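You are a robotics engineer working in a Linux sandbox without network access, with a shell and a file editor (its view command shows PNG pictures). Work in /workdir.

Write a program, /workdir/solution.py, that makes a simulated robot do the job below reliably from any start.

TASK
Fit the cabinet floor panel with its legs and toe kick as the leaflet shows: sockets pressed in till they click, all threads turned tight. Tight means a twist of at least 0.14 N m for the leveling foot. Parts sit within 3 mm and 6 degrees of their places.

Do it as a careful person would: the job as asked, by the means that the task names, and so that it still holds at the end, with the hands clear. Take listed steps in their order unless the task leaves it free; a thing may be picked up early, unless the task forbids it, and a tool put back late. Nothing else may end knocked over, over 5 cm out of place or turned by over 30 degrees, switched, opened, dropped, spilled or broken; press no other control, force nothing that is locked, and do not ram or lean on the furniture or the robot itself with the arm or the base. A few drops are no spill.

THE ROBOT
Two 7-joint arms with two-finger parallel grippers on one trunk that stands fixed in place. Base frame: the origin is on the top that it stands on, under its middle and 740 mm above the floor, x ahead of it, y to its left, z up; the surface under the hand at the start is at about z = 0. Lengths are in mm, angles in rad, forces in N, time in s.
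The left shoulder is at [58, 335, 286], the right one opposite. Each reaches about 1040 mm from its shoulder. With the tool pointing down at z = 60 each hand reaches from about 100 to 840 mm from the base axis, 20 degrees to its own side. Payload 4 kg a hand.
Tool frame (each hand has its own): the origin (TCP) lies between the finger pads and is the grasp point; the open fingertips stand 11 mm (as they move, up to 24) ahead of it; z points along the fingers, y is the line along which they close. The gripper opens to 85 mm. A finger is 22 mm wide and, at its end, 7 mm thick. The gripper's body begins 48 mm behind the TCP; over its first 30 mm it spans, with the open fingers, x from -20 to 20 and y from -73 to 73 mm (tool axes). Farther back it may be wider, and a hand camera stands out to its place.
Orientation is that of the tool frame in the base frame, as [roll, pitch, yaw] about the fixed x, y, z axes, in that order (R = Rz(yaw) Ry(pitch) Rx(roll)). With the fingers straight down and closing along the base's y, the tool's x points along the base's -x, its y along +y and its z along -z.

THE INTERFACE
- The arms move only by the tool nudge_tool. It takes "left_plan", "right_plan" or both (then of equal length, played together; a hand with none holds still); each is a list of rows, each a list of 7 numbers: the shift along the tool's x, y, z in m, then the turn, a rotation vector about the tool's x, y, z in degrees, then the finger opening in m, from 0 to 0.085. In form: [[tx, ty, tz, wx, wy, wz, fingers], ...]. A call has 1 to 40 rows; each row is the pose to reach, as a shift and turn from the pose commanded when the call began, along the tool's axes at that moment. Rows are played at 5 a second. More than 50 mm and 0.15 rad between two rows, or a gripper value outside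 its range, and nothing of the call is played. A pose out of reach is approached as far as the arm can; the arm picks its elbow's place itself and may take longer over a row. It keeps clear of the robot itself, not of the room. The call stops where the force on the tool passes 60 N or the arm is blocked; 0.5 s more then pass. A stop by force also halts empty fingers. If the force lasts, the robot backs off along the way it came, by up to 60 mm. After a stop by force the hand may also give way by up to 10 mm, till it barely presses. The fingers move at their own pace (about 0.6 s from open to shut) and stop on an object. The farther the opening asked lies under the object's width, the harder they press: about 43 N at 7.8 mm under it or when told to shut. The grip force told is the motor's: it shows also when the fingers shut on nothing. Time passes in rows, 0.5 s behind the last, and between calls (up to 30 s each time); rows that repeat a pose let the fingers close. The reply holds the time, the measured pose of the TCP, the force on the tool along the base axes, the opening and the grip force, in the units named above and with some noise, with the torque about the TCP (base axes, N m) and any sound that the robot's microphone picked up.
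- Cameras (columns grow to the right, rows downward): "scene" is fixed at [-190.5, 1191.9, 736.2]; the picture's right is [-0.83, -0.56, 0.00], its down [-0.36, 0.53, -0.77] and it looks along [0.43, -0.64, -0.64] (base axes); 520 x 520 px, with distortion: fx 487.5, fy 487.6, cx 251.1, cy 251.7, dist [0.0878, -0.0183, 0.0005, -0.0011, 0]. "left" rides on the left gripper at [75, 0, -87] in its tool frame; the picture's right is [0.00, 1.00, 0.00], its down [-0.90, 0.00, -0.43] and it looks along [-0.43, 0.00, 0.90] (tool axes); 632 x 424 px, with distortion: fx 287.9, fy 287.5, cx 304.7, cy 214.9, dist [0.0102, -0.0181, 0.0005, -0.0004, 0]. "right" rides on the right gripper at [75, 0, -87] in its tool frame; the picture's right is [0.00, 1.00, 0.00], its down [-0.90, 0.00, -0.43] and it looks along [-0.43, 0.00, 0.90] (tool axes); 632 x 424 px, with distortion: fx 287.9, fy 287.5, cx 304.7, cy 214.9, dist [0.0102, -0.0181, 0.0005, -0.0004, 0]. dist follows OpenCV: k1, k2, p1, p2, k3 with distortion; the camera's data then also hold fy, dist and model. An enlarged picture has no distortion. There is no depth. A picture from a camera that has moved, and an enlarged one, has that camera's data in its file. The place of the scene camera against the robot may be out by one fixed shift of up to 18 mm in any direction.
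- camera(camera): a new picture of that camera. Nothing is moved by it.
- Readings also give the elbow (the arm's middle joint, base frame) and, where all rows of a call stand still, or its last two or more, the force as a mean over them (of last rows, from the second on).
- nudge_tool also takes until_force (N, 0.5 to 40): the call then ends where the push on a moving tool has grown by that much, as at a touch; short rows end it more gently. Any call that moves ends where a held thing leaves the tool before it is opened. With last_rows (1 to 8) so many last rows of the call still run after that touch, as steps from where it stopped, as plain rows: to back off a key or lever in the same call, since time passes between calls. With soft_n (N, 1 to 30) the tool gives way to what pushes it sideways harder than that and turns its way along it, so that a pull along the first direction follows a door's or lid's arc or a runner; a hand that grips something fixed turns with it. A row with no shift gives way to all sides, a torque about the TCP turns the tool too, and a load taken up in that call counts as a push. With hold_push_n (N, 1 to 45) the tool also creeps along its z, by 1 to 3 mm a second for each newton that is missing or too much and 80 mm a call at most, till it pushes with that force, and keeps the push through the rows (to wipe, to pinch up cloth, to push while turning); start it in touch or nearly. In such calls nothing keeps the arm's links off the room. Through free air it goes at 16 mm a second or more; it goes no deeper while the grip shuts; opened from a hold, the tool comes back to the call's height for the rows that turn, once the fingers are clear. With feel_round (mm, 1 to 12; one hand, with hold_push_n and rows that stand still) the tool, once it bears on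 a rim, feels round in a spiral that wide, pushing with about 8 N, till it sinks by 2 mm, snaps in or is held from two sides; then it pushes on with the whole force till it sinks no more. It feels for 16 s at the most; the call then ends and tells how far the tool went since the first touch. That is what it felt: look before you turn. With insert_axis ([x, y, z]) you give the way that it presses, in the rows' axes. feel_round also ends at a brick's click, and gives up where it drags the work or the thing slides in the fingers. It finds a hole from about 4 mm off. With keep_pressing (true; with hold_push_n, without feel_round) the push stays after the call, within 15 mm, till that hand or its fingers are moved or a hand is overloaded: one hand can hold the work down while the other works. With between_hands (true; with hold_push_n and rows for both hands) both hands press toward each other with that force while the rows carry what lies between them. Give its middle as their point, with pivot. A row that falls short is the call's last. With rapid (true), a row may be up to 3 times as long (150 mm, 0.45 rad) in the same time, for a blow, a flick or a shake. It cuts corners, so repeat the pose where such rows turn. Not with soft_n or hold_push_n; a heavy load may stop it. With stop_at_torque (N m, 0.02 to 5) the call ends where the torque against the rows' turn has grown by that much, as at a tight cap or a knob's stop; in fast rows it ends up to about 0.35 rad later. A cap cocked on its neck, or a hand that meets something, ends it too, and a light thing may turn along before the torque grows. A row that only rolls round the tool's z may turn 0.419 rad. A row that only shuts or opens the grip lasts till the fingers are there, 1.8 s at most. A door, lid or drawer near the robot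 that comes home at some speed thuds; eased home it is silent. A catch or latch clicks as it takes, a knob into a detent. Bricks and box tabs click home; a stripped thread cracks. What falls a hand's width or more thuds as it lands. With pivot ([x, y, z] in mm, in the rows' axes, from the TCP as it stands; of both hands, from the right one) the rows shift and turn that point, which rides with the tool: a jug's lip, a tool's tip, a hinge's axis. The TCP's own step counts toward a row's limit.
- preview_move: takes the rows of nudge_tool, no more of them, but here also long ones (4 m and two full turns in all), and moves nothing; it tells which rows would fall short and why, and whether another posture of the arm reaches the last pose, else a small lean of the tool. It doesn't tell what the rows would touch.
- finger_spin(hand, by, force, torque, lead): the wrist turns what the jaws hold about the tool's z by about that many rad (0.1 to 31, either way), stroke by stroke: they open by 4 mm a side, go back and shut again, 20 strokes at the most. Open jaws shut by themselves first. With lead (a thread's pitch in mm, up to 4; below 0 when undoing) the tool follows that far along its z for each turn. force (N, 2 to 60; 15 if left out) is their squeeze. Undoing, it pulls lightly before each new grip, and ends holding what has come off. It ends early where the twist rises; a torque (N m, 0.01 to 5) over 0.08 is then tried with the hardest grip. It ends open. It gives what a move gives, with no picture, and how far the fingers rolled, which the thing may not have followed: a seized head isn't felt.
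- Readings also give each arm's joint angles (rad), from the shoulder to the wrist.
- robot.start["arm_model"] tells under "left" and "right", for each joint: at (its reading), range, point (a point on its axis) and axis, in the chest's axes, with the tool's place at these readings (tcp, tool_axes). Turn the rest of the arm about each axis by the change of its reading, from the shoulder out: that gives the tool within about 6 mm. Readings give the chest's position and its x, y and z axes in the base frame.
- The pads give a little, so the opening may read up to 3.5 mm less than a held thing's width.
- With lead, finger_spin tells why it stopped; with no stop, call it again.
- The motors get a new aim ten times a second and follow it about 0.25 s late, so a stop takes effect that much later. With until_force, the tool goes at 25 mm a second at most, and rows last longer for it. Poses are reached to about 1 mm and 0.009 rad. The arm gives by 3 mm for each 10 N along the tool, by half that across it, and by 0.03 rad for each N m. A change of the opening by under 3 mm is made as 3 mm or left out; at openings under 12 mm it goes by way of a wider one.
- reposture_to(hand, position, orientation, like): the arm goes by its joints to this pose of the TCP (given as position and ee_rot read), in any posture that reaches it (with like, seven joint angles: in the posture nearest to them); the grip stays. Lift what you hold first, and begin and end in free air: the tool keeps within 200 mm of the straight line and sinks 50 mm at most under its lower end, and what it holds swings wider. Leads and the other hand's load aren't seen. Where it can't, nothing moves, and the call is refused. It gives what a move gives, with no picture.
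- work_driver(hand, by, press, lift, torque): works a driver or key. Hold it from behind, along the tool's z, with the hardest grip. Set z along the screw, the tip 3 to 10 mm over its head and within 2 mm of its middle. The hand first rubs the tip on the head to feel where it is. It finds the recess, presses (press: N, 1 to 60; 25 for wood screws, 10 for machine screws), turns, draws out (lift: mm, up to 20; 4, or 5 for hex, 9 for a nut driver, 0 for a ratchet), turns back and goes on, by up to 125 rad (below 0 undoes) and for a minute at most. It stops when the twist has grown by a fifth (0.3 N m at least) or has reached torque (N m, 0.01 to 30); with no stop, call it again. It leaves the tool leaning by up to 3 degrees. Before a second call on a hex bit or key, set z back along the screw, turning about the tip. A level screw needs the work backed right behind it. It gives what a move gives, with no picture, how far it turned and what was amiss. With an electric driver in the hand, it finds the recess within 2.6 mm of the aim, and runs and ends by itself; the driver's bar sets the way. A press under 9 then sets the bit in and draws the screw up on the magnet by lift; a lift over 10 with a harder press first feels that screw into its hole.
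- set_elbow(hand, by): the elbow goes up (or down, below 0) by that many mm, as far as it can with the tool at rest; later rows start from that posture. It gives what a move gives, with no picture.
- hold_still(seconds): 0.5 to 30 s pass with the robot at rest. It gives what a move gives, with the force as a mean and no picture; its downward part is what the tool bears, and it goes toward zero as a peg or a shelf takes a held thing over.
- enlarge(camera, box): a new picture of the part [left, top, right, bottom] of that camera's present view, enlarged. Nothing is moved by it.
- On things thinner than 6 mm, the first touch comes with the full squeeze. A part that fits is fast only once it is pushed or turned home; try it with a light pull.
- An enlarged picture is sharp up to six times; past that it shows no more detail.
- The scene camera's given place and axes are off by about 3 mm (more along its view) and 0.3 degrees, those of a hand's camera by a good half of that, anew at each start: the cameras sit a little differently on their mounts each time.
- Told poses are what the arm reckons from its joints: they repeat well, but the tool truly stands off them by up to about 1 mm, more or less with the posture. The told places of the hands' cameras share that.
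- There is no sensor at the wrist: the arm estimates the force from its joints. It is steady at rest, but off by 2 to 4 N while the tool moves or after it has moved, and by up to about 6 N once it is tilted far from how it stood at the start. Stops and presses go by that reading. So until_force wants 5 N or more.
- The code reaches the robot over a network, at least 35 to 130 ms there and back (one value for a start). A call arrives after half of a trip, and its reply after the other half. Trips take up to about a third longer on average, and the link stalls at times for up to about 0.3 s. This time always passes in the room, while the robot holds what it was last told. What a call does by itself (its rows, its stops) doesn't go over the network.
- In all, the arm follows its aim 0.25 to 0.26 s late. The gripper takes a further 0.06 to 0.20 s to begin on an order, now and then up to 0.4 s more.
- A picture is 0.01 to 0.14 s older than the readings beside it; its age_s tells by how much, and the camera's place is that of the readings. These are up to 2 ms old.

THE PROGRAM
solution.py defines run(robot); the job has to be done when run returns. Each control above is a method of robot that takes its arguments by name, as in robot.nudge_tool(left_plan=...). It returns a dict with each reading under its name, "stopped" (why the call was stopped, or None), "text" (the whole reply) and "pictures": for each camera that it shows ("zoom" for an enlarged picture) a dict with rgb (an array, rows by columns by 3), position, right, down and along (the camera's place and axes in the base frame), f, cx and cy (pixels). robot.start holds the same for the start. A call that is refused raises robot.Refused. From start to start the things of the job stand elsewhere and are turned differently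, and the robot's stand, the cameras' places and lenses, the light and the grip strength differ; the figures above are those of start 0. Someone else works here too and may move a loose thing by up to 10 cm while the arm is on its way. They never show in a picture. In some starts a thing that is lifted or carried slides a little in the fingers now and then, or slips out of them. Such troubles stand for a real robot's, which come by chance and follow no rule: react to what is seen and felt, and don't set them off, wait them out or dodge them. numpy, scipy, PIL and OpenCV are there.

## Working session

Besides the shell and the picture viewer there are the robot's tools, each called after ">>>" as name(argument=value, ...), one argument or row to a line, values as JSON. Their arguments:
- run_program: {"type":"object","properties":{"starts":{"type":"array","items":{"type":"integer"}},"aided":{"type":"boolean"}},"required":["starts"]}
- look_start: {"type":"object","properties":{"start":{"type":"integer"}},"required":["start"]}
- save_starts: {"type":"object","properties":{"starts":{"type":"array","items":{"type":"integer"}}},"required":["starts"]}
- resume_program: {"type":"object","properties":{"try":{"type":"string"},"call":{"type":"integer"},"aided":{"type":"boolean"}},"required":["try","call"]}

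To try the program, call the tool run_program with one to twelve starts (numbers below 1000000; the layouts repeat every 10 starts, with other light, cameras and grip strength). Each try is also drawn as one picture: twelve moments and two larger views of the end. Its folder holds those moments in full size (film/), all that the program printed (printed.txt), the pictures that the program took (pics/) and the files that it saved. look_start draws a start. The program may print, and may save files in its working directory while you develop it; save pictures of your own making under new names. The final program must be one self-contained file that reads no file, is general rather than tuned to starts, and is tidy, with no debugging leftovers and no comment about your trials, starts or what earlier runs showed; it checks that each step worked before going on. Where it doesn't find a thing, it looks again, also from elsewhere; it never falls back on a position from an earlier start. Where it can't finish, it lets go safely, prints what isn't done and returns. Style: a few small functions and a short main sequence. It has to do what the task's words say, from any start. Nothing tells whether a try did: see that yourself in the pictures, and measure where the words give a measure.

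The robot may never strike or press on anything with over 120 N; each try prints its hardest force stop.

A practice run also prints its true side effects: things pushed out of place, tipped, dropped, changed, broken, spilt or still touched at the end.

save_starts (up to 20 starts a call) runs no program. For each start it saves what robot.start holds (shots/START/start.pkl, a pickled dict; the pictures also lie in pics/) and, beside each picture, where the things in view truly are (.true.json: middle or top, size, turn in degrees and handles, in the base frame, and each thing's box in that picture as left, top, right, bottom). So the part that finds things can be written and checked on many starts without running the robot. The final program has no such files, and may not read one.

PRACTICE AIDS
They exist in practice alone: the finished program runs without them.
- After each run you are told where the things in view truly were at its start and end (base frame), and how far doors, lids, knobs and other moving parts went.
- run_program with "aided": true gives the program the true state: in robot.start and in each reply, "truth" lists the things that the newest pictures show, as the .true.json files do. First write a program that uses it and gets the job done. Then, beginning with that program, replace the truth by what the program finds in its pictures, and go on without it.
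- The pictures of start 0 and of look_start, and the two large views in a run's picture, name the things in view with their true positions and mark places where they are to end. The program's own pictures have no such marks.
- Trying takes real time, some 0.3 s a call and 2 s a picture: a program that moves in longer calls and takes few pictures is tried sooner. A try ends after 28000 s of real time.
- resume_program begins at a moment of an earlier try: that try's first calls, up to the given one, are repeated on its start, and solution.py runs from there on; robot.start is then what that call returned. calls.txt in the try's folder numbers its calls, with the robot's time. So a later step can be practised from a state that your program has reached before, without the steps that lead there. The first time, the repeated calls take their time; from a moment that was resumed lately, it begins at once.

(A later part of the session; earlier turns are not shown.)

View /workdir/runs/023_start40/film.png

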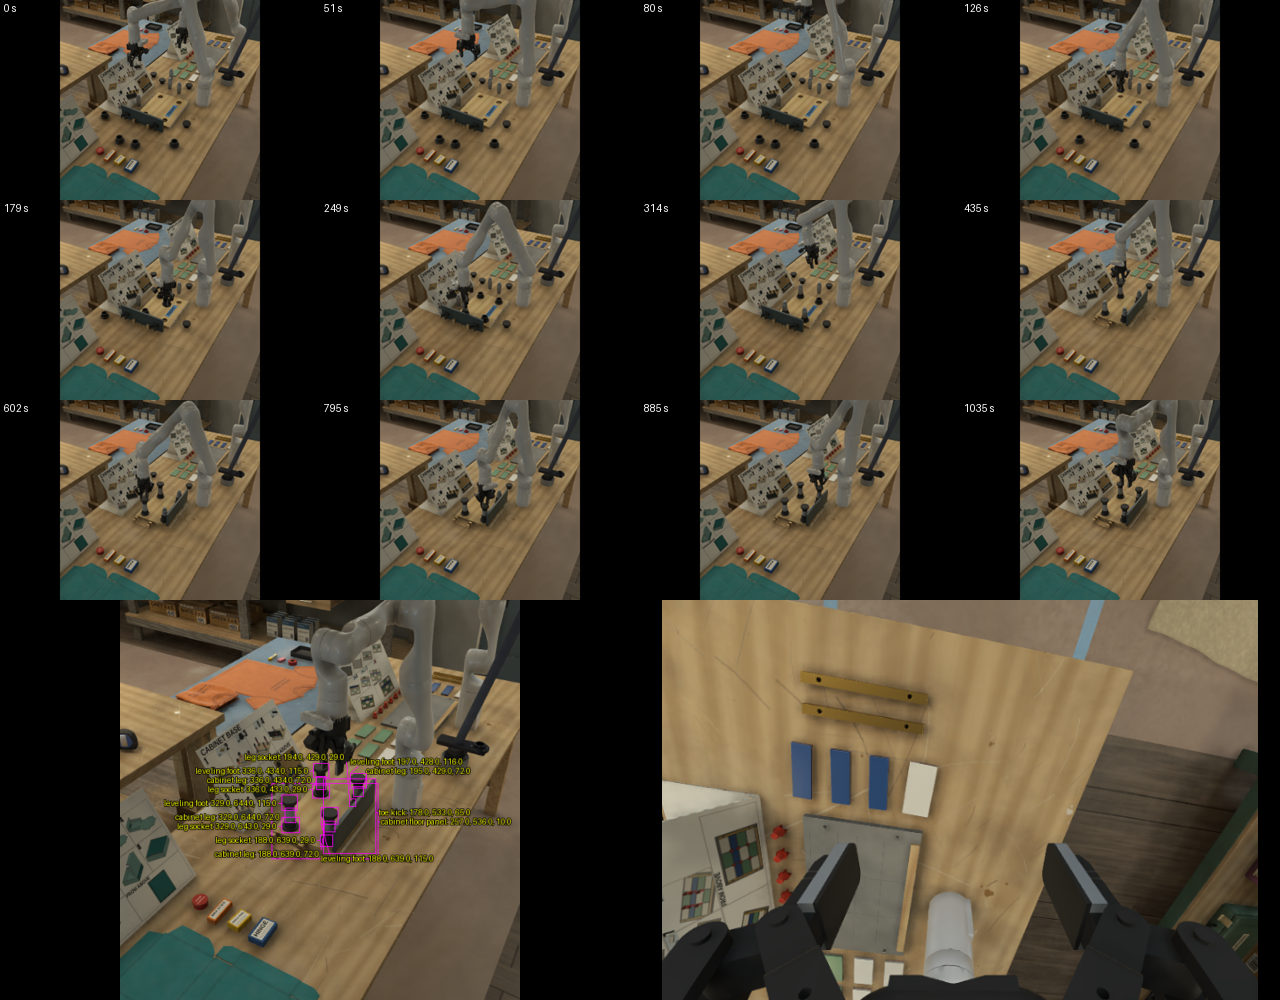

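```bash
cd /workdir/runs; awk '$1>692 && $1<735' 023_start40/moves.txt | cut -c1-330; echo; awk '$1>990' 023_start40/moves.txt | cut -c1-220; tail -n 14 023_start40/calls.txt; grep "lower\|thread\|screw\|measure\|plan_str" 023_start43/log.txt
```

```text
  692.2 l jump<go_round<travel<insert<fit_part         p[176.4 638.7 279.9] F[1.4 0.6 0.8] Tz 0.22 gap 48.8 36.0 q[-1.1  0.1  0.1  1.9 -0.   1.2  1.2] []
  693.0 l move<go_round<travel<insert                  p[176.2 638.8 269.8] F[ 1.3 -0.8  0.4] Tz 0.0 gap 48.8 36.1 q[-1.1  0.1  0.1  1.9 -0.   1.2  1.2] []
  694.4 l move<lower<insert                            p[189.1 637.5 200.3] F[ 1.6 -0.4  0.3] Tz 0.08 gap 48.8 36.3 q[-1.2  0.2  0.   2.  -0.   0.9  1.2] []
  695.4 l move<lower<insert                            p[189.  638.6 166.6] F[-0.3  0.6  0.1] Tz 0.1 gap 48.8 36.2 q[-1.2  0.3  0.   2.1 -0.   0.8  1.2] []
  696.9 l move<feel_down<lower                         p[188.5 638.5 155.2] F[0.2 0.  1.4] Tz 0.09 gap 48.8 35.7 q[-1.2  0.3  0.   2.1 -0.   0.8  1.2] ['stopped in row 5 (left hand): the force on the tool changed by as much as was asked; the commanded pose now li']
  713.9 l press<lower<insert                           p[189.5 638.9 154.9] F[-3.2  1.2  8.4] Tz 0.2 gap 48.8 36.2 q[-1.1  0.3  0.   2.1 -0.   0.8  1.2] ['the left tool went since the first touch: [0.4, 0.1, -0.3]']
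  714.6 l move<ease_off<let_go<insert                  p[189.6 638.4 154.9] F[-2.7  1.5  3.6] Tz 0.18 gap 48.8 36.0 q[-1.1  0.3  0.   2.1 -0.   0.8  1.2] []
  716.0 l move<let_go<insert<fit_part                  p[189.7 638.4 154.8] F[-0.1  2.1  0.1] Tz 0.18 gap 62.8 0.1 q[-1.1  0.3  0.   2.1 -0.   0.8  1.2] []
  717.1 l move<let_go<insert<fit_part                  p[189.5 638.7 214. ] F[0.5 0.7 0.2] Tz 0.0 gap 62.8 0.0 q[-1.1  0.2  0.   2.  -0.   1.   1.2] []
  725.3 l jump<go_round<travel<tighten<tighten         p[189.7 638.4 229.5] F[ 0.7 -0.4  0.3] Tz 0.14 gap 62.8 0.1 q[-1.1  0.2  0.1  2.  -0.   1.  -1.4] []
  726.6 l move<tighten<tighten<next_step               p[186.8 639.6 183.6] F[ 1.1 -0.3  0.5] Tz 0.1 gap 26.1 0.0 q[-1.1  0.2  0.1  2.  -0.   0.9 -1.4] []
  728.2 l move<feel_down<tighten<tighten               p[186.9 640.2 169.1] F[ 0.7 -0.2  1.6] Tz 0.09 gap 26.1 0.5 q[-1.1  0.3  0.1  2.1 -0.   0.8 -1.4] ['stopped in row 5 (left hand): the force on the tool changed by as much as was asked; the commanded pose now li']
  733.3 l screw_down<tighten                           p[188.8 639.3 167.6] F[ 2.8 -4.  14.6] Tz 0.06 gap 26.5 1.4 q[-1.6  0.3 -0.5  2.1  0.2  0.8  1.2] []
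  734.1 l move<ease_off<screw_down                     p[187.7 639.9 171. ] F[ 1.   0.5 -0.3] Tz -0.03 gap 26.1 0.1 q[-1.6  0.3 -0.5  2.1  0.2  0.8  1.2] []

  992.5 l screw_down<tighten                           p[210.5 425.5 155.4] F[ 2.1  0.1 15.1] Tz 0.09 gap 26.5 1.3 q[-0.4  0.   0.   2.4  0.1  0.8  0.7] []
  993.2 l move<ease_off<screw_down                     p[208.  424.7 159.9] F[ 1.2  0.5 -1.4] Tz -0.12 gap 26.1 0.1 q[-0.4  0.   0.   2.4  0.1  0.8  0.6] []
  996.6 l screw_down<tighten                           p[194.5 443.1 160.1] F[-1.4  1.2  0.9] Tz 0.01 gap 26.1 0.1 q[-0.6 -0.   0.3  2.4 -0.1  0.8 -0.6] []
  997.4 l move<screw_down                              p[193.7 445.  155.8] F[0.6 0.7 0.7] Tz 0.09 gap 26.1 0.2 q[-0.6  0.   0.3  2.4 -0.1  0.8 -0.6] []
 1001.0 l screw_down<tighten                           p[211.3 425.4 155.1] F[ 5.  -2.2 14.5] Tz 0.04 gap 26.9 1.5 q[-0.4  0.   0.   2.4  0.1  0.8  0.6] []
 1001.7 l move<ease_off<screw_down                     p[207.1 425.5 159.4] F[-0.2 -0.2  0.6] Tz -0.19 gap 26.1 0.0 q[-0.4  0.   0.   2.4  0.1  0.8  0.6] []
 1005.1 l screw_down<tighten                           p[193.9 445.2 159. ] F[ 0.5  0.6 -0.9] Tz -0.03 gap 26.1 0.1 q[-0.6  0.   0.3  2.4 -0.1  0.8 -0.6] []
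 1005.9 l move<screw_down                              p[194.5 443.8 156.1] F[0.8 1.7 0.7] Tz -0.04 gap 26.1 0.1 q[-0.6  0.   0.3  2.5 -0.1  0.8 -0.6] []
 1009.5 l screw_down<tighten                           p[211.8 431.  153.9] F[-4.1 11.9 41.4] Tz 0.04 gap 24.6 5.9 q[-0.4  0.  -0.   2.5  0.2  0.8  0.6] []
 1010.8 l move<ease_off<screw_down                     p[208.  425.3 159.2] F[ 0.2  0.5 -1. ] Tz 0.02 gap 26.5 0.0 q[-0.4  0.  -0.   2.4  0.1  0.8  0.6] []
 1014.2 l screw_down<tighten                           p[194.2 444.2 158.2] F[0.7 0.  0. ] Tz -0.06 gap 26.5 0.0 q[-0.6  0.   0.3  2.4 -0.1  0.8 -0.6] []
 1015.0 l move<screw_down                              p[194.6 444.9 155.2] F[1.3 0.1 2.9] Tz -0.05 gap 26.5 0.2 q[-0.6  0.   0.3  2.5 -0.1  0.8 -0.6] []
 1018.5 l screw_down<tighten                           p[214.6 430.5 152.9] F[ 0.2  7.8 44.1] Tz 0.25 gap 25.7 7.5 q[-0.4  0.  -0.   2.5  0.2  0.7  0.6] []
 1019.9 l move<ease_off<screw_down                     p[207.7 426.2 157.4] F[-0.4 -0.6 -0.5] Tz 0.08 gap 26.1 0.1 q[-0.4  0.  -0.   2.4  0.1  0.8  0.7] []
 1023.2 l screw_down<tighten                           p[194.8 445.2 157.5] F[0.3 0.1 0.7] Tz -0.11 gap 26.1 0.0 q[-0.6  0.   0.3  2.4 -0.1  0.8 -0.6] []
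 1024.0 l move<screw_down                              p[194.8 445.  155.2] F[-0.1  0.2  4.7] Tz -0.04 gap 26.1 0.6 q[-0.6  0.   0.3  2.4 -0.1  0.8 -0.6] []
 1028.2 l screw_down<tighten                           p[213.3 429.4 152.6] F[-0.3  4.5 48.1] Tz 0.02 gap 30.4 12.9 q[-0.4  0.  -0.   2.5  0.2  0.7  0.6] []
 1029.0 l move<ease_off<screw_down                     p[208.2 426.1 158.4] F[1.  0.1 0.3] Tz 0.11 gap 24.2 0.1 q[-0.5  0.  -0.   2.4  0.1  0.8  0.6] ['stopped in row 1 (left hand): the held thing left the tool; the comm
 1029.9 l move<tighten<tighten<next_step               p[208.3 426.3 218.9] F[-0.1 -0.7  0.6] Tz -0.05 gap 26.9 0.1 q[-0.4 -0.1 -0.   2.3  0.1  1.1  0.7] []
 1031.0 l move<let_go<free_hands<withdraw              p[208.2 426.3 218.5] F[-0.1 -0.3  1.1] Tz -0.02 gap 41.0 0.1 q[-0.4 -0.1 -0.   2.3  0.1  1.1  0.7] []
 1032.0 l move<let_go<free_hands<withdraw              p[208.2 425.7 278.8] F[0.2 0.8 0.2] Tz 0.09 gap 41.0 0.0 q[-0.4 -0.2 -0.   2.1  0.1  1.3  0.7] []
 1035.2 l jump<go_round<park<withdraw<run              p[129.6 740.1 379.3] F[1.1 0.3 1.5] Tz 0.14 gap 41.0 0.1 q[-1.4  0.2 -0.   1.3  0.   1.6  0. ] []
496 1010.8 s nudge_tool
497 1014.2 s nudge_tool
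498 1015.0 s nudge_tool
499 1018.5 s nudge_tool
500 1019.9 s nudge_tool
501 1023.2 s nudge_tool
502 1024.0 s nudge_tool
503 1028.2 s nudge_tool
504 1029.0 s nudge_tool
505 1029.9 s nudge_tool
506 1030.0 s camera
507 1031.0 s nudge_tool
508 1032.0 s nudge_tool
509 1035.2 s reposture_to
[72] measure left True [-0.8  0.6  1.7] panel [364.4 -22.5   0. ] -88.6
[95] measure right True [-0.2 -0.4 -0.8] panel [363.5 -22.1   0. ] -88.5
[123] lower True off [-0.   0.4  2. ]
[168] lower True off [0.9 0.5 0.8]
[195] lower True off [0.8 0.3 1.8]
[242] lower True off [0.3 0.2 0.9]
[270] lower True off [ 0.3 -0.3  0.4]
[297] lower True off [ 0.2 -0.3 -0.6]
[320] lower True off [-0.1 -0.3  0. ]
[353] lower True off [ 0.  -0.  -0.3]
[377] lower True off [ 0.4 -0.6 -2.6]
[401] lower True off [ 0.1 -0.2  0.9]
[403] plan_strokes left yaw -146 lean 0 cost 1.9 160
[524] screw_down top 132.3
[525] thread (8.0, [113.0, 145.0], 0, 0) -> (8.0, [99.0, 131.0], 0, 0)
[550] lower True off [-0.9 -0.1  0.9]
[553] plan_strokes right yaw -72 lean 0 cost 1.9 160
[677] screw_down top 131.9
[678] thread (181.0, [113.0, 145.0], 0, 0) -> (181.0, [99.0, 131.0], 0, 0)
[697] lower True off [-0.1 -0.1  0.3]
[699] plan_strokes right yaw -60 lean 0 cost 1.9 160
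[825] screw_down top 131.0
[826] thread (172.0, [113.0, 145.0], 0, 0) -> (172.0, [99.0, 131.0], 0, 0)
[858] lower True off [-0.6  0.7  0.1]
[860] plan_strokes left yaw -133 lean 0 cost 1.9 160
[984] screw_down top 132.2
[985] thread (348.0, [113.0, 145.0], 0, 0) -> (348.0, [99.0, 131.0], 0, 0)
```

```bash
cd /workdir/dev; ls -la; cat build.sh; wc -l p*.py; cat p1_arm.py p2_parts.py
```

```text
total 116
drwxr-xr-x 2 agent agent  4096 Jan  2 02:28 .
drwxr-xr-x 8 agent agent  4096 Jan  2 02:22 ..
-rw-r--r-- 1 agent agent  3579 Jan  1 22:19 base.py
-rwxr-xr-x 1 agent agent   451 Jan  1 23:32 build.sh
-rw-r--r-- 1 agent agent   490 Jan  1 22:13 mont.py
-rw-r--r-- 1 agent agent  1679 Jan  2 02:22 off.py
-rw-r--r-- 1 agent agent  1483 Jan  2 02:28 offplan.py
-rw-r--r-- 1 agent agent  2248 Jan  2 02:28 offsurvey.py
-rw-r--r-- 1 agent agent  7780 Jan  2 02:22 p1_arm.py
-rw-r--r-- 1 agent agent  6642 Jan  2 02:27 p2_parts.py
-rw-r--r-- 1 agent agent 13484 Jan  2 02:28 p3_see.py
-rw-r--r-- 1 agent agent  5122 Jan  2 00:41 p3_stub.py
-rw-r--r-- 1 agent agent 10487 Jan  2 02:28 p4_plan.py
-rw-r--r-- 1 agent agent  8303 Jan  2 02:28 p5_job.py
-rw-r--r-- 1 agent agent  3755 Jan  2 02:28 p9_log.py
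-rw-r--r-- 1 agent agent  1341 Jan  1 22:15 rect.py
-rw-r--r-- 1 agent agent   674 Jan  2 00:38 showpk.py
-rw-r--r-- 1 agent agent  2131 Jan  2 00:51 stats.py
-rw-r--r-- 1 agent agent   780 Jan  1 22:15 t1.py
#!/bin/bash
cd /workdir
case $1 in
 stub) cat dev/p1_arm.py dev/p2_parts.py dev/p3_stub.py dev/p4_plan.py dev/p5_job.py dev/p9_log.py > solution.py;;
 dev) cat dev/p1_arm.py dev/p2_parts.py dev/p3_see.py dev/p4_plan.py dev/p5_job.py dev/p9_log.py > solution.py;;
 final) cat dev/p1_arm.py dev/p2_parts.py dev/p3_see.py dev/p4_plan.py dev/p5_job.py > solution.py;;
esac
python -c "import ast;ast.parse(open('solution.py').read())" && wc -l solution.py
  165 p1_arm.py
  143 p2_parts.py
  254 p3_see.py
   94 p3_stub.py
  241 p4_plan.py
  228 p5_job.py
   74 p9_log.py
 1199 total
"""Fits a cabinet floor panel with its sockets, legs, toe kick and leveling feet.

Lengths are in mm and angles in degrees, in the robot's base frame, unless a name says otherwise.
"""
from contextlib import suppress
from dataclasses import dataclass, field, replace
from itertools import product

import cv2
import numpy as np
from numpy.linalg import norm
from scipy import ndimage
from scipy.optimize import least_squares, linear_sum_assignment
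from scipy.spatial.transform import Rotation

UP = np.array([0.0, 0.0, 1.0])


class Retry(Exception):
    """A step did not work out; the job goes on from a fresh look."""


class GiveUp(Exception):
    """The job cannot be finished."""


def turn(yaw):
    return Rotation.from_euler("z", yaw, degrees=True)


def down(yaw, lean=0.0):
    """Fingers down, closing level; a positive lean tips the wrist away from the camera."""
    return Rotation.from_euler("ZY", np.stack(np.broadcast_arrays(yaw, 180.0 + lean), -1), degrees=True)


def bearing(vector):
    return np.degrees(np.arctan2(vector[1], vector[0]))


def at_height(point, z):
    return np.array([point[0], point[1], z], float)


# ---------------------------------------------------------------- the arms

SHOULDER = np.array([60.0, 330.0, 286.0])
UPPER_ARM, FOREARM, WRIST = 421.0, 314.5, 309.5
SPAN = (256.0, 724.0)  # usable distance from shoulder to wrist
PINCH = 12.0  # parts are held this far ahead of the TCP
FLIP = Rotation.from_euler("z", np.pi)


class Hand:
    """One arm with its gripper and camera."""

    def __init__(self, robot, name):
        self.robot, self.name = robot, name
        self.side = 1 if name == "left" else -1
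        self.shoulder = SHOULDER * [1, self.side, 1]
        self.signs = np.array([-self.side, 1, self.side, 1, self.side, 1, self.side])
        self.opening = 85.0
        self.load = None  # what is held, as balls (x, y, z, radius) in the tool frame
        self.taken_with = None  # the grasp with which that was picked up
        self.camera_shift = np.zeros(3)  # the camera's mounting error in the tool frame
        self.measured = False  # whether that error has been measured
        self.parked = False
        self.clicked = False
        self.read(robot.start)

    def read(self, reply, may_stop=False):
        self.p = np.array(reply[f"{self.name}_position"], float)
        self.R = Rotation.from_euler("xyz", reply[f"{self.name}_ee_rot"])
        self.q = np.array(reply[f"{self.name}_joint angles"], float)
        self.gap = reply[f"{self.name}_finger_gap"]
        self.push = reply[f"{self.name}_wrist_force"][2]
        self.stopped = reply.get("stopped") is not None
        self.clicked |= "snap" in reply.get("text", "")
        if "left the tool" in reply.get("text", "") and self.load is not None:
            self.load = None
            raise Retry("a part slipped out of the fingers")
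        if self.stopped and not may_stop:
            raise Retry(f"the {self.name} arm was stopped on its way")

    def play(self, shifts, turns, may_stop=False, **options):
        rows = [[*map(float, s / 1000), *map(float, t), self.opening / 1000] for s, t in zip(shifts, turns)]
        self.parked = False
        self.read(self.robot.nudge_tool(**{f"{self.name}_plan": rows}, **options), may_stop)

    def move(self, p=None, R=None, opening=None, step=40.0, **options):
        """Goes in a straight line, by `step` a row."""
        shift = np.zeros(3) if p is None else self.R.inv().apply(p - self.p)
        spin = np.zeros(3) if R is None else (self.R.inv() * R).as_rotvec(degrees=True)
        self.opening = self.opening if opening is None else float(np.clip(opening, 0, 85))
        rows = int(np.clip(np.ceil(max(norm(shift) / step, norm(spin) / 8)), 1, 40))
        share = np.arange(1, rows + 1)[:, None] / rows
        self.play(share * shift, share * spin, **options)

    def press(self, force, rows, **options):
        """Pushes straight down on the spot."""
        still = np.zeros((rows, 3))
        self.play(still, still, may_stop=True, hold_push_n=force, insert_axis=self.R.inv().apply(-UP).tolist(), **options)

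    def jump(self, p, R):
        """Goes by the joints, into the elbow-up posture."""
        self.parked = False
        try:
            self.read(self.robot.reposture_to(hand=self.name, position=p.tolist(), like=self.joints(p, R).tolist(),
                                              orientation=R.as_euler("xyz").tolist()))
        except self.robot.Refused as refusal:
            raise Retry(f"the {self.name} arm found no way: {refusal}") from None

    def wrist(self, p, R):
        return p - WRIST * R.apply(UP) - self.shoulder

    def joints(self, p, R):
        """Elbow-up joint angles (rad) for one pose or many."""
        w = self.wrist(p, R)
        span = norm(w, axis=-1)
        swing = np.arctan2(w[..., 1], w[..., 0])
        bend = np.arccos(np.clip((span ** 2 - UPPER_ARM ** 2 - FOREARM ** 2) / (2 * UPPER_ARM * FOREARM), -1, 1))
        lift = np.arccos(w[..., 2] / span) - np.arctan2(FOREARM * np.sin(bend), UPPER_ARM + FOREARM * np.cos(bend))
        m = (Rotation.from_euler("ZY", np.stack([swing, lift + bend], -1)).inv() * R * FLIP).as_matrix()
        wrist = (np.arctan2(m[..., 1, 2], m[..., 0, 2]), np.arccos(np.clip(m[..., 2, 2], -1, 1)),
                 np.arctan2(m[..., 2, 1], -m[..., 2, 0]))
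        return np.stack([swing, lift, 0 * lift, bend, *wrist], -1) * self.signs

    def poses(self, q):
        """Tool poses for rows of joint angles."""
        q = q * self.signs
        upper = Rotation.from_euler("ZY", q[:, 0:2])
        fore = upper * Rotation.from_euler("ZY", q[:, 2:4])
        tool = fore * Rotation.from_euler("ZYZ", q[:, 4:7]) * FLIP
        return self.shoulder + UPPER_ARM * upper.apply(UP) + FOREARM * fore.apply(UP) + WRIST * tool.apply(UP), tool

    def strain(self, p, R):
        """How awkward poses are for this arm; infinite out of reach."""
        w, q = self.wrist(p, R), np.abs(self.joints(p, R))
        span = norm(w, axis=-1)
        fine = ((SPAN[0] < span) & (span < SPAN[1]) & (norm(w[..., :2], axis=-1) > 160) & (q[..., 0] < 2.4)
                & (q[..., 4] < 1.6) & (0.2 < q[..., 5]) & (q[..., 5] < 1.95) & (q[..., 6] < 2.7))
        return np.where(fine, q[..., 6] ** 2 + 3 * q[..., 4] ** 2 + np.maximum(0, span - 560) / 25, np.inf)

    def raised(self, p, R, level):
        """The point over p at that level or more, drawn toward the shoulder where it is too far."""
        p = at_height(p, max(p[2], level))
        w = self.wrist(p, R)
        reach = np.sqrt(SPAN[1] ** 2 - w[2] ** 2)
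        return p - at_height(w, 0) * max(0, 1 - reach / norm(w[:2]))

    def hull(self, opening):
        """The hand as balls (x, y, z, radius) in the tool frame."""
        fingers = [(0, s * y, z, r) for s in (-1, 1)
                   for y, z, r in ((opening / 2 + 2, 9, 11), (opening / 2 + 7, -16, 14), (50, -56, 22))]
        body = [(0, 0, -75, 36), (0, 0, -125, 45), (0, 0, -185, 50), (0, 0, -250, 50), (0, 0, -310, 50)]
        return np.array(fingers + body + [(80, 0, -98, 28), (55, 0, -170, 35)], float)


def clearance(balls, p, R, columns):
    """For each pose, the least distance from the tool's balls to upright columns (x, y, radius, top)."""
    centres = np.reshape(p, (-1, 1, 3)) + balls[:, :3] @ R.as_matrix().reshape(-1, 3, 3).transpose(0, 2, 1)
    columns = columns[norm(columns[:, None, :2] - np.reshape(p, (-1, 3))[:, :2], axis=-1).min(1) < 400]
    beside = norm(centres[:, :, None, :2] - columns[:, :2], axis=-1) - columns[:, 2]
    above = centres[:, :, None, 2] - columns[:, 3]
    distance = np.hypot(np.maximum(beside, 0), np.maximum(above, 0)).min(2, initial=400)
    return (np.minimum(distance, centres[:, :, 2] + 20) - balls[:, 3]).min(1)


# ---------------------------------------------------------------- the parts

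def rod(radius, bottom, top):
    """Points on both rims of an upright cylinder."""
    angles = np.linspace(0, 2 * np.pi, 32, endpoint=False)
    return np.array([(radius * np.cos(a), radius * np.sin(a), z) for z in (bottom, top) for a in angles])


def block(low, high):
    return np.array(list(product(*zip(low, high))), float)


@dataclass(eq=False)
class Shape:
    """How a thing looks: its colour and its convex pieces, with the origin in the middle of its underside."""
    name: str
    colour: str
    pieces: list
    balls: np.ndarray = None  # its bulk when it is carried, as (x, y, z, radius)
    bore: np.ndarray = None  # the rim of a deep hole in its top


class Kind(Shape):
    """A round part."""

    def __init__(self, name, colour, steps, grip, waist, rim, seat, tilts, bore=None):
        balls = np.array([(0, 0, (bottom + top) / 2, radius) for radius, bottom, top in steps])
        super().__init__(name, colour, [rod(*step) for step in steps], balls, bore)
        self.steps = steps  # (radius, bottom, top) of each cylinder
        self.hold, self.width = grip  # the height at which it is gripped, and its width there
        self.waist, self.girth = waist  # the same when it has fallen over
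        self.rim, self.seat = rim, seat  # the height of its bottom on the rim of its place, and in it
        self.tilts = tilts  # the ways it can come to rest


SOCKET = Kind("socket", "black", [(17.5, 0, 12), (28, 12, 18), (19.3, 18, 41)], grip=(31, 38.5), waist=(15, 56),
              rim=19, seat=8, tilts=(0, 109, 180), bore=rod(13, 41, 41))
LEG = Kind("leg", "grey", [(12.7, 0, 24), (16, 24, 77), (10, 77, 93)], grip=(63, 32), waist=(56, 32),
           rim=49, seat=25, tilts=(0, 90))
FOOT = Kind("foot", "black", [(16, 0, 20), (25, 20, 32)], grip=(25, 50), waist=(25, 50),
            rim=118, seat=113, tilts=(0, 66, 90, 180))
KINDS = (SOCKET, LEG, FOOT)
FOOT_TRAVEL, FOOT_TOP, PITCH = 14.0, 131.5, 3.5

# The panel's y runs from its front to its back; the first two holes are the front ones.
PANEL_TOP, PANEL_HALF, LABEL = 19.0, np.array([150.0, 120]), np.array([0.0, -62, 0])
HOLES = np.array([[-105.0, -66, 0], [105, -66, 0], [-105, 76, 0], [105, 76, 0]])
HOLE = Shape("hole", "shade", [rod(17.7, 0, 0)])

# The toe kick's x runs along the board, its y toward the clips.
KICK_THICKNESS, KICK_TOP, KICK_HOLD, KICK_IN_STAND = 12.0, 92.0, 72.0, 3.0
KICK_RIM = 59.0  # how far over its place the clips meet the legs' tops
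KICK_EDGE = np.linspace([-145, 0, 0], [145, 0, 0], 15)
CLIPS = np.array([[-105.0, 38, 0], [105, 38, 0]])
CLIP_ARCS = [rod(2.3, 40, 52) + clip + turn(a).apply([0, -18.7, 0]) for clip in CLIPS for a in range(-120, 121, 15)]
KICK = Shape("toe kick", "slate", [block((-150, -6, 0), (150, 6, KICK_TOP))]
             + [np.vstack(pair) for i, pair in enumerate(zip(CLIP_ARCS, CLIP_ARCS[1:])) if i != 16],
             np.insert(np.vstack([KICK_EDGE + 8 * UP, CLIPS + 55 * UP]), 3, 10, axis=1))


@dataclass(eq=False)
class Placed:
    """Where a thing stands, how it is turned and, if it has fallen over, how far it is tilted."""
    p: np.ndarray
    yaw: float = 0.0
    kind: Shape = None
    tilt: float = 0.0

    def point(self, local):
        if self.tilt:
            tip = Rotation.from_euler("y", self.tilt, degrees=True)
            body = tip.apply(np.vstack(self.kind.pieces))
            local = tip.apply(local) - [body[:, 0].mean(), 0, body[:, 2].min()]
        return self.p + turn(self.yaw).apply(local)


def columns(points, radius, top):
    points = np.reshape(points, (-1, 3))
    return np.column_stack([points[:, :2], np.broadcast_to(radius, len(points)), np.broadcast_to(top, len(points))])


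ROBOT_COLUMNS = np.array([[60.0, 330, 48, 700], [60, -330, 48, 700], [0, 0, 62, 700]])


@dataclass
class Job:
    """What is known of the work top."""
    hands: list
    holes: np.ndarray = None  # where each hole was last seen
    kick: Placed = None
    loose: list = None
    vacant: list = field(default_factory=list)  # spots that parts were taken from
    leaflets: np.ndarray = None  # as columns
    stacks: list = field(default_factory=lambda: [0] * 4)  # how many parts each hole has
    tight: set = field(default_factory=set)
    kick_fitted: bool = False

    @property
    def panel(self):
        seen, plan = ((points - points.mean(0)) @ [1, 1j, 0] for points in (self.holes, HOLES))
        yaw = np.angle(np.vdot(plan, seen), deg=True)
        return Placed(self.holes.mean(0) - turn(yaw).apply(HOLES.mean(0)), yaw)

    def wanted(self, kind):
        return sum(n <= KINDS.index(kind) for n in self.stacks)

    def open_holes(self, kind):
        return [i for i, n in enumerate(self.stacks) if n == KINDS.index(kind)]

    def station(self, hole, p):
        """What shows on top at a hole that lies at p."""
        if not self.stacks[hole]:
            return Placed(at_height(p, PANEL_TOP), kind=HOLE)
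        kind = KINDS[self.stacks[hole] - 1]
        return Placed(at_height(p, kind.seat - FOOT_TRAVEL * (hole in self.tight)), kind=kind)

    def ground(self, p):
        """The point under p on the panel or the work top."""
        panel = self.panel
        on_panel = all(abs(turn(-panel.yaw).apply(p - panel.p)[:2]) < PANEL_HALF)
        return at_height(p, PANEL_TOP * on_panel)

    def panel_edge(self):
        corners = np.array([[-1, -1, 0], [1, -1, 0], [1, 1, 0], [-1, 1, 0]]) * [*(PANEL_HALF - 10), 0]
        return columns(self.panel.point(np.linspace(corners, np.roll(corners, 1, 0), 16).reshape(-1, 3)), 10, PANEL_TOP)

    def kick_place(self):
        return Placed(self.panel.point([0, HOLES[0, 1] - CLIPS[0, 1], PANEL_TOP]), self.panel.yaw, KICK)

    def obstacles(self, *leave_out):
        """All that stands up, as columns; things and hole numbers can be left out."""
        parts = [part for part in self.loose or [] if part not in leave_out]
        parts += [Placed(at_height(self.holes[i], kind.seat), kind=kind)
                  for i, n in enumerate(self.stacks) if i not in leave_out for kind in KINDS[:n]]
        found = [ROBOT_COLUMNS, self.leaflets]
        found += [columns(part.point([0, 0, (bottom + top) / 2]), radius, part.point(piece)[:, 2].max())
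                  for part in parts for (radius, bottom, top), piece in zip(part.kind.steps, part.kind.pieces)]
        if self.kick is not None and self.kick not in leave_out:
            top = self.kick.p[2] + KICK_TOP
            found += [columns(self.kick.point(KICK_EDGE), 8, top), columns(self.kick.point(CLIPS), 21, top - 40)]
        return np.vstack(found)
```

```bash
cd /workdir/dev; cat p3_see.py
```

```text
# ---------------------------------------------------------------- seeing

def ramp(values, low, high):
    return np.clip((values - low) / (high - low), 0, 1)


def colour_maps(rgb):
    """For each colour of the job, how well every pixel fits it; all is measured against the wooden top."""
    colour = np.log(cv2.GaussianBlur(rgb.astype(np.float32), (0, 0), 0.7) + 4)
    warmth = colour[..., 0] - colour[..., 2]
    wood = (0.33 < warmth) & (warmth < 0.85) & (colour[..., 1] > np.median(colour[..., 1]))
    red, light, blue = np.moveaxis(colour - np.median(colour[wood], axis=0), -1, 0)
    cool, green = blue - red, light - red
    neutral = ramp(green, 0.5, 0.35) * ramp(cool, 0.95, 0.75)
    dull = ramp(1.5 * cool - light, 0.4, 1.1)
    return {"black": dull * ramp(light, -0.25, -0.6) * ramp(cool, 1.2, 0.9) + ramp(light, -1.4, -2.2),
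            "grey": ramp(cool, 0.15, 0.4) * ramp(light, -1.0, -0.55) * ramp(light, 0.35, 0.18) * neutral,
            "slate": dull * ramp(light, 0.0, -0.25) * ramp(green, 0.8, 0.6),
            "blue": ramp(cool, 0.6, 1.0) * ramp(light, -0.9, -0.6) * ramp(green - cool, -0.1, -0.3),
            "paper": ramp(abs(cool), 0.08, 0.2) * ramp(cool, 1.3, 1.0),
            "shade": -2 * light}


class Picture:
    """What a hand's camera sees now."""

    def __init__(self, hand):
        data = hand.robot.camera(camera=hand.name)["pictures"][hand.name]
        lens = np.array([[data["f"], 0, data["cx"]], [0, data["fy"], data["cy"]], [0, 0, 1]])
        self.focus, self.matrix = data["f"], lens @ np.array([data["right"], data["down"], data["along"]])
        self.origin = data["position"] + hand.R.apply(hand.camera_shift)
        self.maps = colour_maps(cv2.undistort(data["rgb"], lens, np.array(data["dist"])))
        hidden = np.zeros(data["rgb"].shape[:2], np.uint8)
        hidden[-35:] = 1
        inner, tip = hand.gap / 2, 26 - hand.gap ** 2 / 550
        finger = np.vstack([block((-12, inner, tip), (12, inner + 12, tip)), block((-22, inner, -48), (22, 90, -48))])
        for side in (-1, 1):
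            outline = self.pixels(hand.p + hand.R.apply(finger * [1, side, 1]))
            cv2.fillConvexPoly(hidden, cv2.convexHull(np.int32(outline)), 1)
        self.clear = np.float32(ndimage.binary_erosion(hidden == 0, iterations=6))
        self.R = hand.R

    def pixels(self, points):
        rays = (points - self.origin) @ self.matrix.T
        return rays[..., :2] / np.maximum(rays[..., 2:], 1)

    def point(self, pixel, z):
        """What the pixel shows at height z."""
        ray = np.linalg.solve(self.matrix, [*pixel, 1])
        return self.origin + ray * (z - self.origin[2]) / ray[2]

    def slant(self, point):
        return norm((point - self.origin)[:2]) / (self.origin - point)[2]

    def shows(self, point):
        column, row = np.int32(self.pixels(point))
        return 0 <= row < self.clear.shape[0] and 0 <= column < self.clear.shape[1] and self.clear[row, column]


def silhouette(picture, thing, border):
    """How the thing would look in the picture, and the corner of that patch."""
    outlines = [(picture.pixels(thing.point(piece)), 1.0) for piece in thing.kind.pieces]
    if thing.kind.bore is not None and not thing.tilt:
        outlines.append((picture.pixels(thing.point(thing.kind.bore)), 1.8))
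    extent = np.clip(np.vstack([outline for outline, _ in outlines]), -50, np.add(picture.clear.shape[::-1], 50))
    corner = np.floor(extent.min(0)) - border
    width, height = np.int32(extent.max(0) + border + 1 - corner)
    patch = np.zeros((4 * height, 4 * width), np.float32)
    for outline, shade in outlines:
        cv2.fillConvexPoly(patch, cv2.convexHull(np.int32(4 * (outline - corner) + 2)), shade)
    return cv2.resize(patch, (width, height), interpolation=cv2.INTER_AREA), corner


def slopes(image, blur):
    return np.dstack(np.gradient(cv2.GaussianBlur(image, (0, 0), blur)))


def summit(values):
    """The place of the highest value, to a fraction of a step."""
    top = np.array(np.unravel_index(values.argmax(), values.shape))
    near = np.abs(np.indices(values.shape).T - top).max(-1).T < 5
    return np.array(ndimage.center_of_mass(near * (np.maximum(values - 0.85 * values.max(), 0) + 1e-9)))


def locate(picture, thing, reach):
    """Slides a thing's outline over the picture, by up to `reach`; gives the fit (0 to 1) and the thing's place."""
    middle = thing.point(np.vstack(thing.kind.pieces)).mean(0)
    scale = picture.focus / norm(middle - picture.origin)
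    blur, margin = max(1.0, 1.1 * scale), int(reach * scale) + 3
    patch, corner = silhouette(picture, thing, int(3 * blur + 1))
    size = np.add(patch.shape[::-1], 2 * margin)
    image, clear = (cv2.getRectSubPix(whole, size, corner - margin + (size - 1) / 2)
                    for whole in (picture.maps[thing.kind.colour], picture.clear))
    outline, edges = slopes(patch, blur), slopes(image, blur) * clear[..., None]
    fits = cv2.matchTemplate(edges, outline, cv2.TM_CCORR)
    best = summit(fits)
    under = tuple(slice(start, start + length) for start, length in zip(np.int32(best + 0.5), patch.shape))
    wanted = (outline ** 2).sum(-1)
    wanted = max((wanted * clear[under]).sum(), (0.4 if thing.kind is KICK else 0.9) * wanted.sum(), 1e-6)
    found = (edges[under] ** 2)[cv2.GaussianBlur(patch, (0, 0), blur) > 0.03].sum()
    moved = picture.point(picture.pixels(middle) + best[::-1] - margin, middle[2]) - middle
    return fits.max() / np.sqrt(wanted * (found + 0.1 * wanted)), replace(thing, p=thing.p + moved)


def best(results):
    return max(results, key=lambda result: result[0], default=(0, None))


def confirm(pictures, thing, reach):
    """Locates a thing in the nearest pictures that show it; the fit counts only as far as they agree."""
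    views = sorted((view for view in pictures if view.shows(thing.p)), key=lambda view: view.slant(thing.p))
    views = views[:1] + [view for view in views[1:3] if view.slant(thing.p) < 0.75]
    if not views:
        return 0, thing
    for reach in (reach, 2):
        found = sorted((locate(view, thing, reach) for view in views), key=lambda result: -result[0])[:2]
        thing = replace(thing, p=np.mean([seen.p for _, seen in found], axis=0))
    return np.mean([fit for fit, _ in found]), thing


def refine(pictures, thing, reach):
    """As confirm, and finds the yaw too where the thing shows one."""
    fit, thing = confirm(pictures, thing, reach)
    for step in (8, 4, 2, 1, 0.5) if thing.kind is KICK or thing.tilt % 180 else ():
        turned = [confirm(pictures, replace(thing, yaw=thing.yaw + by), reach) for by in (-step, step)]
        fit, thing = best([(fit, thing)] + turned)
    return fit, thing


CELL = 4.0
GROUND = np.stack(np.meshgrid(np.arange(-60, 740, CELL), np.arange(-1100, 1100, CELL), 0, indexing="ij"), -1)[:, :, 0]
STEEP_ROWS = 280  # the part of a picture that looks nearly straight down
CLOSE_FIT, GOOD_FIT, SURE_FIT = 0.38, 0.45, 0.62


def from_above(pictures, colour, heights):
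    """Per picture and height, that colour's map laid over the ground, masked where it does not show."""
    layers = []
    for picture, z in product(pictures, heights):
        image = np.where(picture.clear, np.minimum(picture.maps[colour], 1), np.nan)[:STEEP_ROWS]
        where = np.float32(picture.pixels(GROUND + z * UP))
        layers.append(cv2.remap(image, where, None, cv2.INTER_NEAREST, borderValue=np.nan))
    return np.ma.masked_invalid(layers)


def spots(plan, length, width, count, yaws=(0,), slack=12, least=0.15):
    """The places and yaws at which a patch of that size stands out most from what is around it."""
    half = int((length / 2 + 30) / CELL)
    x, y = np.mgrid[-half:half + 1, -half:half + 1] * CELL
    contrasts = []
    for yaw in yaws:
        offset = (x + 1j * y) * np.exp(-1j * np.radians(yaw))
        outside = np.maximum(abs(offset.real) - length / 2, abs(offset.imag) - width / 2)
        patch, ring = (-24 < outside) & (outside <= 0), (slack < outside) & (outside < slack + 16)
        contrasts.append(cv2.filter2D(plan, -1, patch / patch.sum() - ring / ring.sum(),
                                      borderType=cv2.BORDER_REPLICATE))
    contrast = np.max(contrasts, axis=0)
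    peaks = np.argwhere((contrast == ndimage.maximum_filter(contrast, int(max(width, 36) / CELL))) & (contrast > least))
    peaks = sorted(map(tuple, peaks), key=lambda peak: -contrast[peak])[:count]
    return [(GROUND[peak], yaws[np.argmax([layer[peak] for layer in contrasts])]) for peak in peaks]


def fit_panel(job, pictures, guess, reach):
    """Fits the hole pattern; gives how many holes agree, where they are, and the camera's error."""
    seen = []
    for picture, hole in product(pictures, range(4)):
        station = job.station(hole, guess.point(HOLES[hole]))
        if picture.shows(station.p):
            fit, found = locate(picture, station, reach)
            seen += [(hole, picture, found.p)] * int(fit > GOOD_FIT)

    def misses(x):
        holes, errors = Placed(at_height(x, 0), x[2]).point(HOLES), [x[3:] / 20]
        for hole, picture, p in seen:
            shift, ray = picture.R.apply(x[3:]), p - picture.origin
            errors.append(at_height(p + shift - ray * shift[2] / ray[2], 0) - holes[hole])
        return np.concatenate(errors)

    x = least_squares(misses, [*guess.p[:2], guess.yaw, 0, 0, 0], loss="soft_l1").x
    agreeing = {hole for (hole, _, _), miss in zip(seen, misses(x).reshape(-1, 3)[1:]) if norm(miss) < 4}
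    return len(agreeing), Placed(at_height(x, 0), x[2]).point(HOLES), x[3:]


def find_panel(job, pictures):
    guesses = [] if job.holes is None else [job.panel]
    plan = from_above(pictures, "blue", [PANEL_TOP]).mean(0).filled(0)
    for (p, yaw), flip in product(spots(plan, 130, 30, 8, range(0, 180, 5)), (0, 180)):
        guesses.append(Placed(p - turn(yaw + flip).apply(LABEL), yaw + flip))
    count, holes, _ = best([(0, None, None)] + [fit_panel(job, pictures, guess, 18) for guess in guesses])
    return holes if count >= 3 else None


def find_leaflets(job, pictures):
    """The leaflets that stand behind the work and lean away from it, as columns."""
    plan = from_above(pictures, "paper", [3]).min(0).filled(0.5)
    depths, widths = (grid.ravel() for grid in np.mgrid[-91:97:20, -205:206:20.5])
    found = [columns(p + turn(yaw - 90).apply(np.column_stack([depths, widths, 0 * depths])), 7,
                     np.minimum(190 + 1.8 * depths, 265))
             for p, yaw in spots(plan, 420, 193, 8, range(81, 100, 3), slack=0, least=0.32)
             if p[0] > job.panel.p[0] + 100]
    return np.vstack(found) if found else None


def find_kick(pictures):
    plan = from_above(pictures, "slate", [25, 55, 85]).min(0).filled(0)
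    guesses = [Placed(p + KICK_IN_STAND * UP, yaw + flip, KICK)
               for p, yaw in spots(plan, 300, 12, 3, range(0, 180, 5)) for flip in (0, 180)]
    fit, kick = best(refine(pictures, guess, 20) for guess in guesses)
    return kick if fit > GOOD_FIT else None


def recognise(pictures, kinds, p, fallen):
    """The part that fits best at p; one that has fallen over has to fit clearly better than a standing one."""
    found = [confirm(pictures, Placed(p, yaw, kind, tilt), 25) for kind in kinds
             for tilt in (kind.tilts if fallen else [0]) for yaw in range(0, 360 if tilt % 180 else 1, 20)]
    return best((fit - 0.07 * bool(part.tilt), part) for fit, part in found)


def upside_down(picture, thing):
    """From high up, a socket or foot looks much the same either way up; this tells from near."""
    if thing.kind not in (SOCKET, FOOT) or thing.tilt:
        return False
    upright, flipped = (confirm([picture], replace(thing, tilt=tilt), 18)[0] for tilt in (0, 180))
    return flipped > max(upright, SURE_FIT)


def find_parts(job, pictures, untouched):
    """The parts that are still to be fitted, and whether all of them are found beyond doubt.

    After the first look, any but the untouched ones may have been dropped: on their side, or into their place.
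    """
    taken, results = np.vstack([job.leaflets, ROBOT_COLUMNS, columns(job.holes, 25, 0)]), []
    for colour, heights, size in (("black", [15, 28], 40), ("grey", [25, 50, 80], 20)):
        kinds = [kind for kind in KINDS if kind.colour == colour and job.wanted(kind)]
        for p, _ in spots(from_above(pictures, colour, heights).mean(0).filled(0), size, size, 40):
            known = [part for part in untouched or [] if part.kind in kinds and norm(part.p - job.ground(p)) < 25]
            if known:
                results.append(confirm(pictures, known[0], 25))
            elif (norm(taken[:, :2] - p[:2], axis=1) - taken[:, 2]).min() > 10:
                results.append(recognise(pictures, kinds, job.ground(p), untouched is not None))
    if untouched is not None:
        results += [confirm(pictures, Placed(at_height(job.holes[i], kind.seat), kind=kind), 5)
                    for kind in KINDS for i in job.open_holes(kind)]
    parts, doubts = [], sum(map(job.wanted, KINDS))
    for fit, part in sorted(results, key=lambda result: -result[0]):
        DEBUG.append((fit, part))
        if (fit > GOOD_FIT and sum(other.kind is part.kind for other in parts) < job.wanted(part.kind)
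                and all(norm((part.p - other.p)[:2]) > 28 for other in parts)):
            parts.append(refine(pictures, part, 5)[1])
            doubts -= int(fit > SURE_FIT)
    return parts, not doubts
DEBUG = []
```

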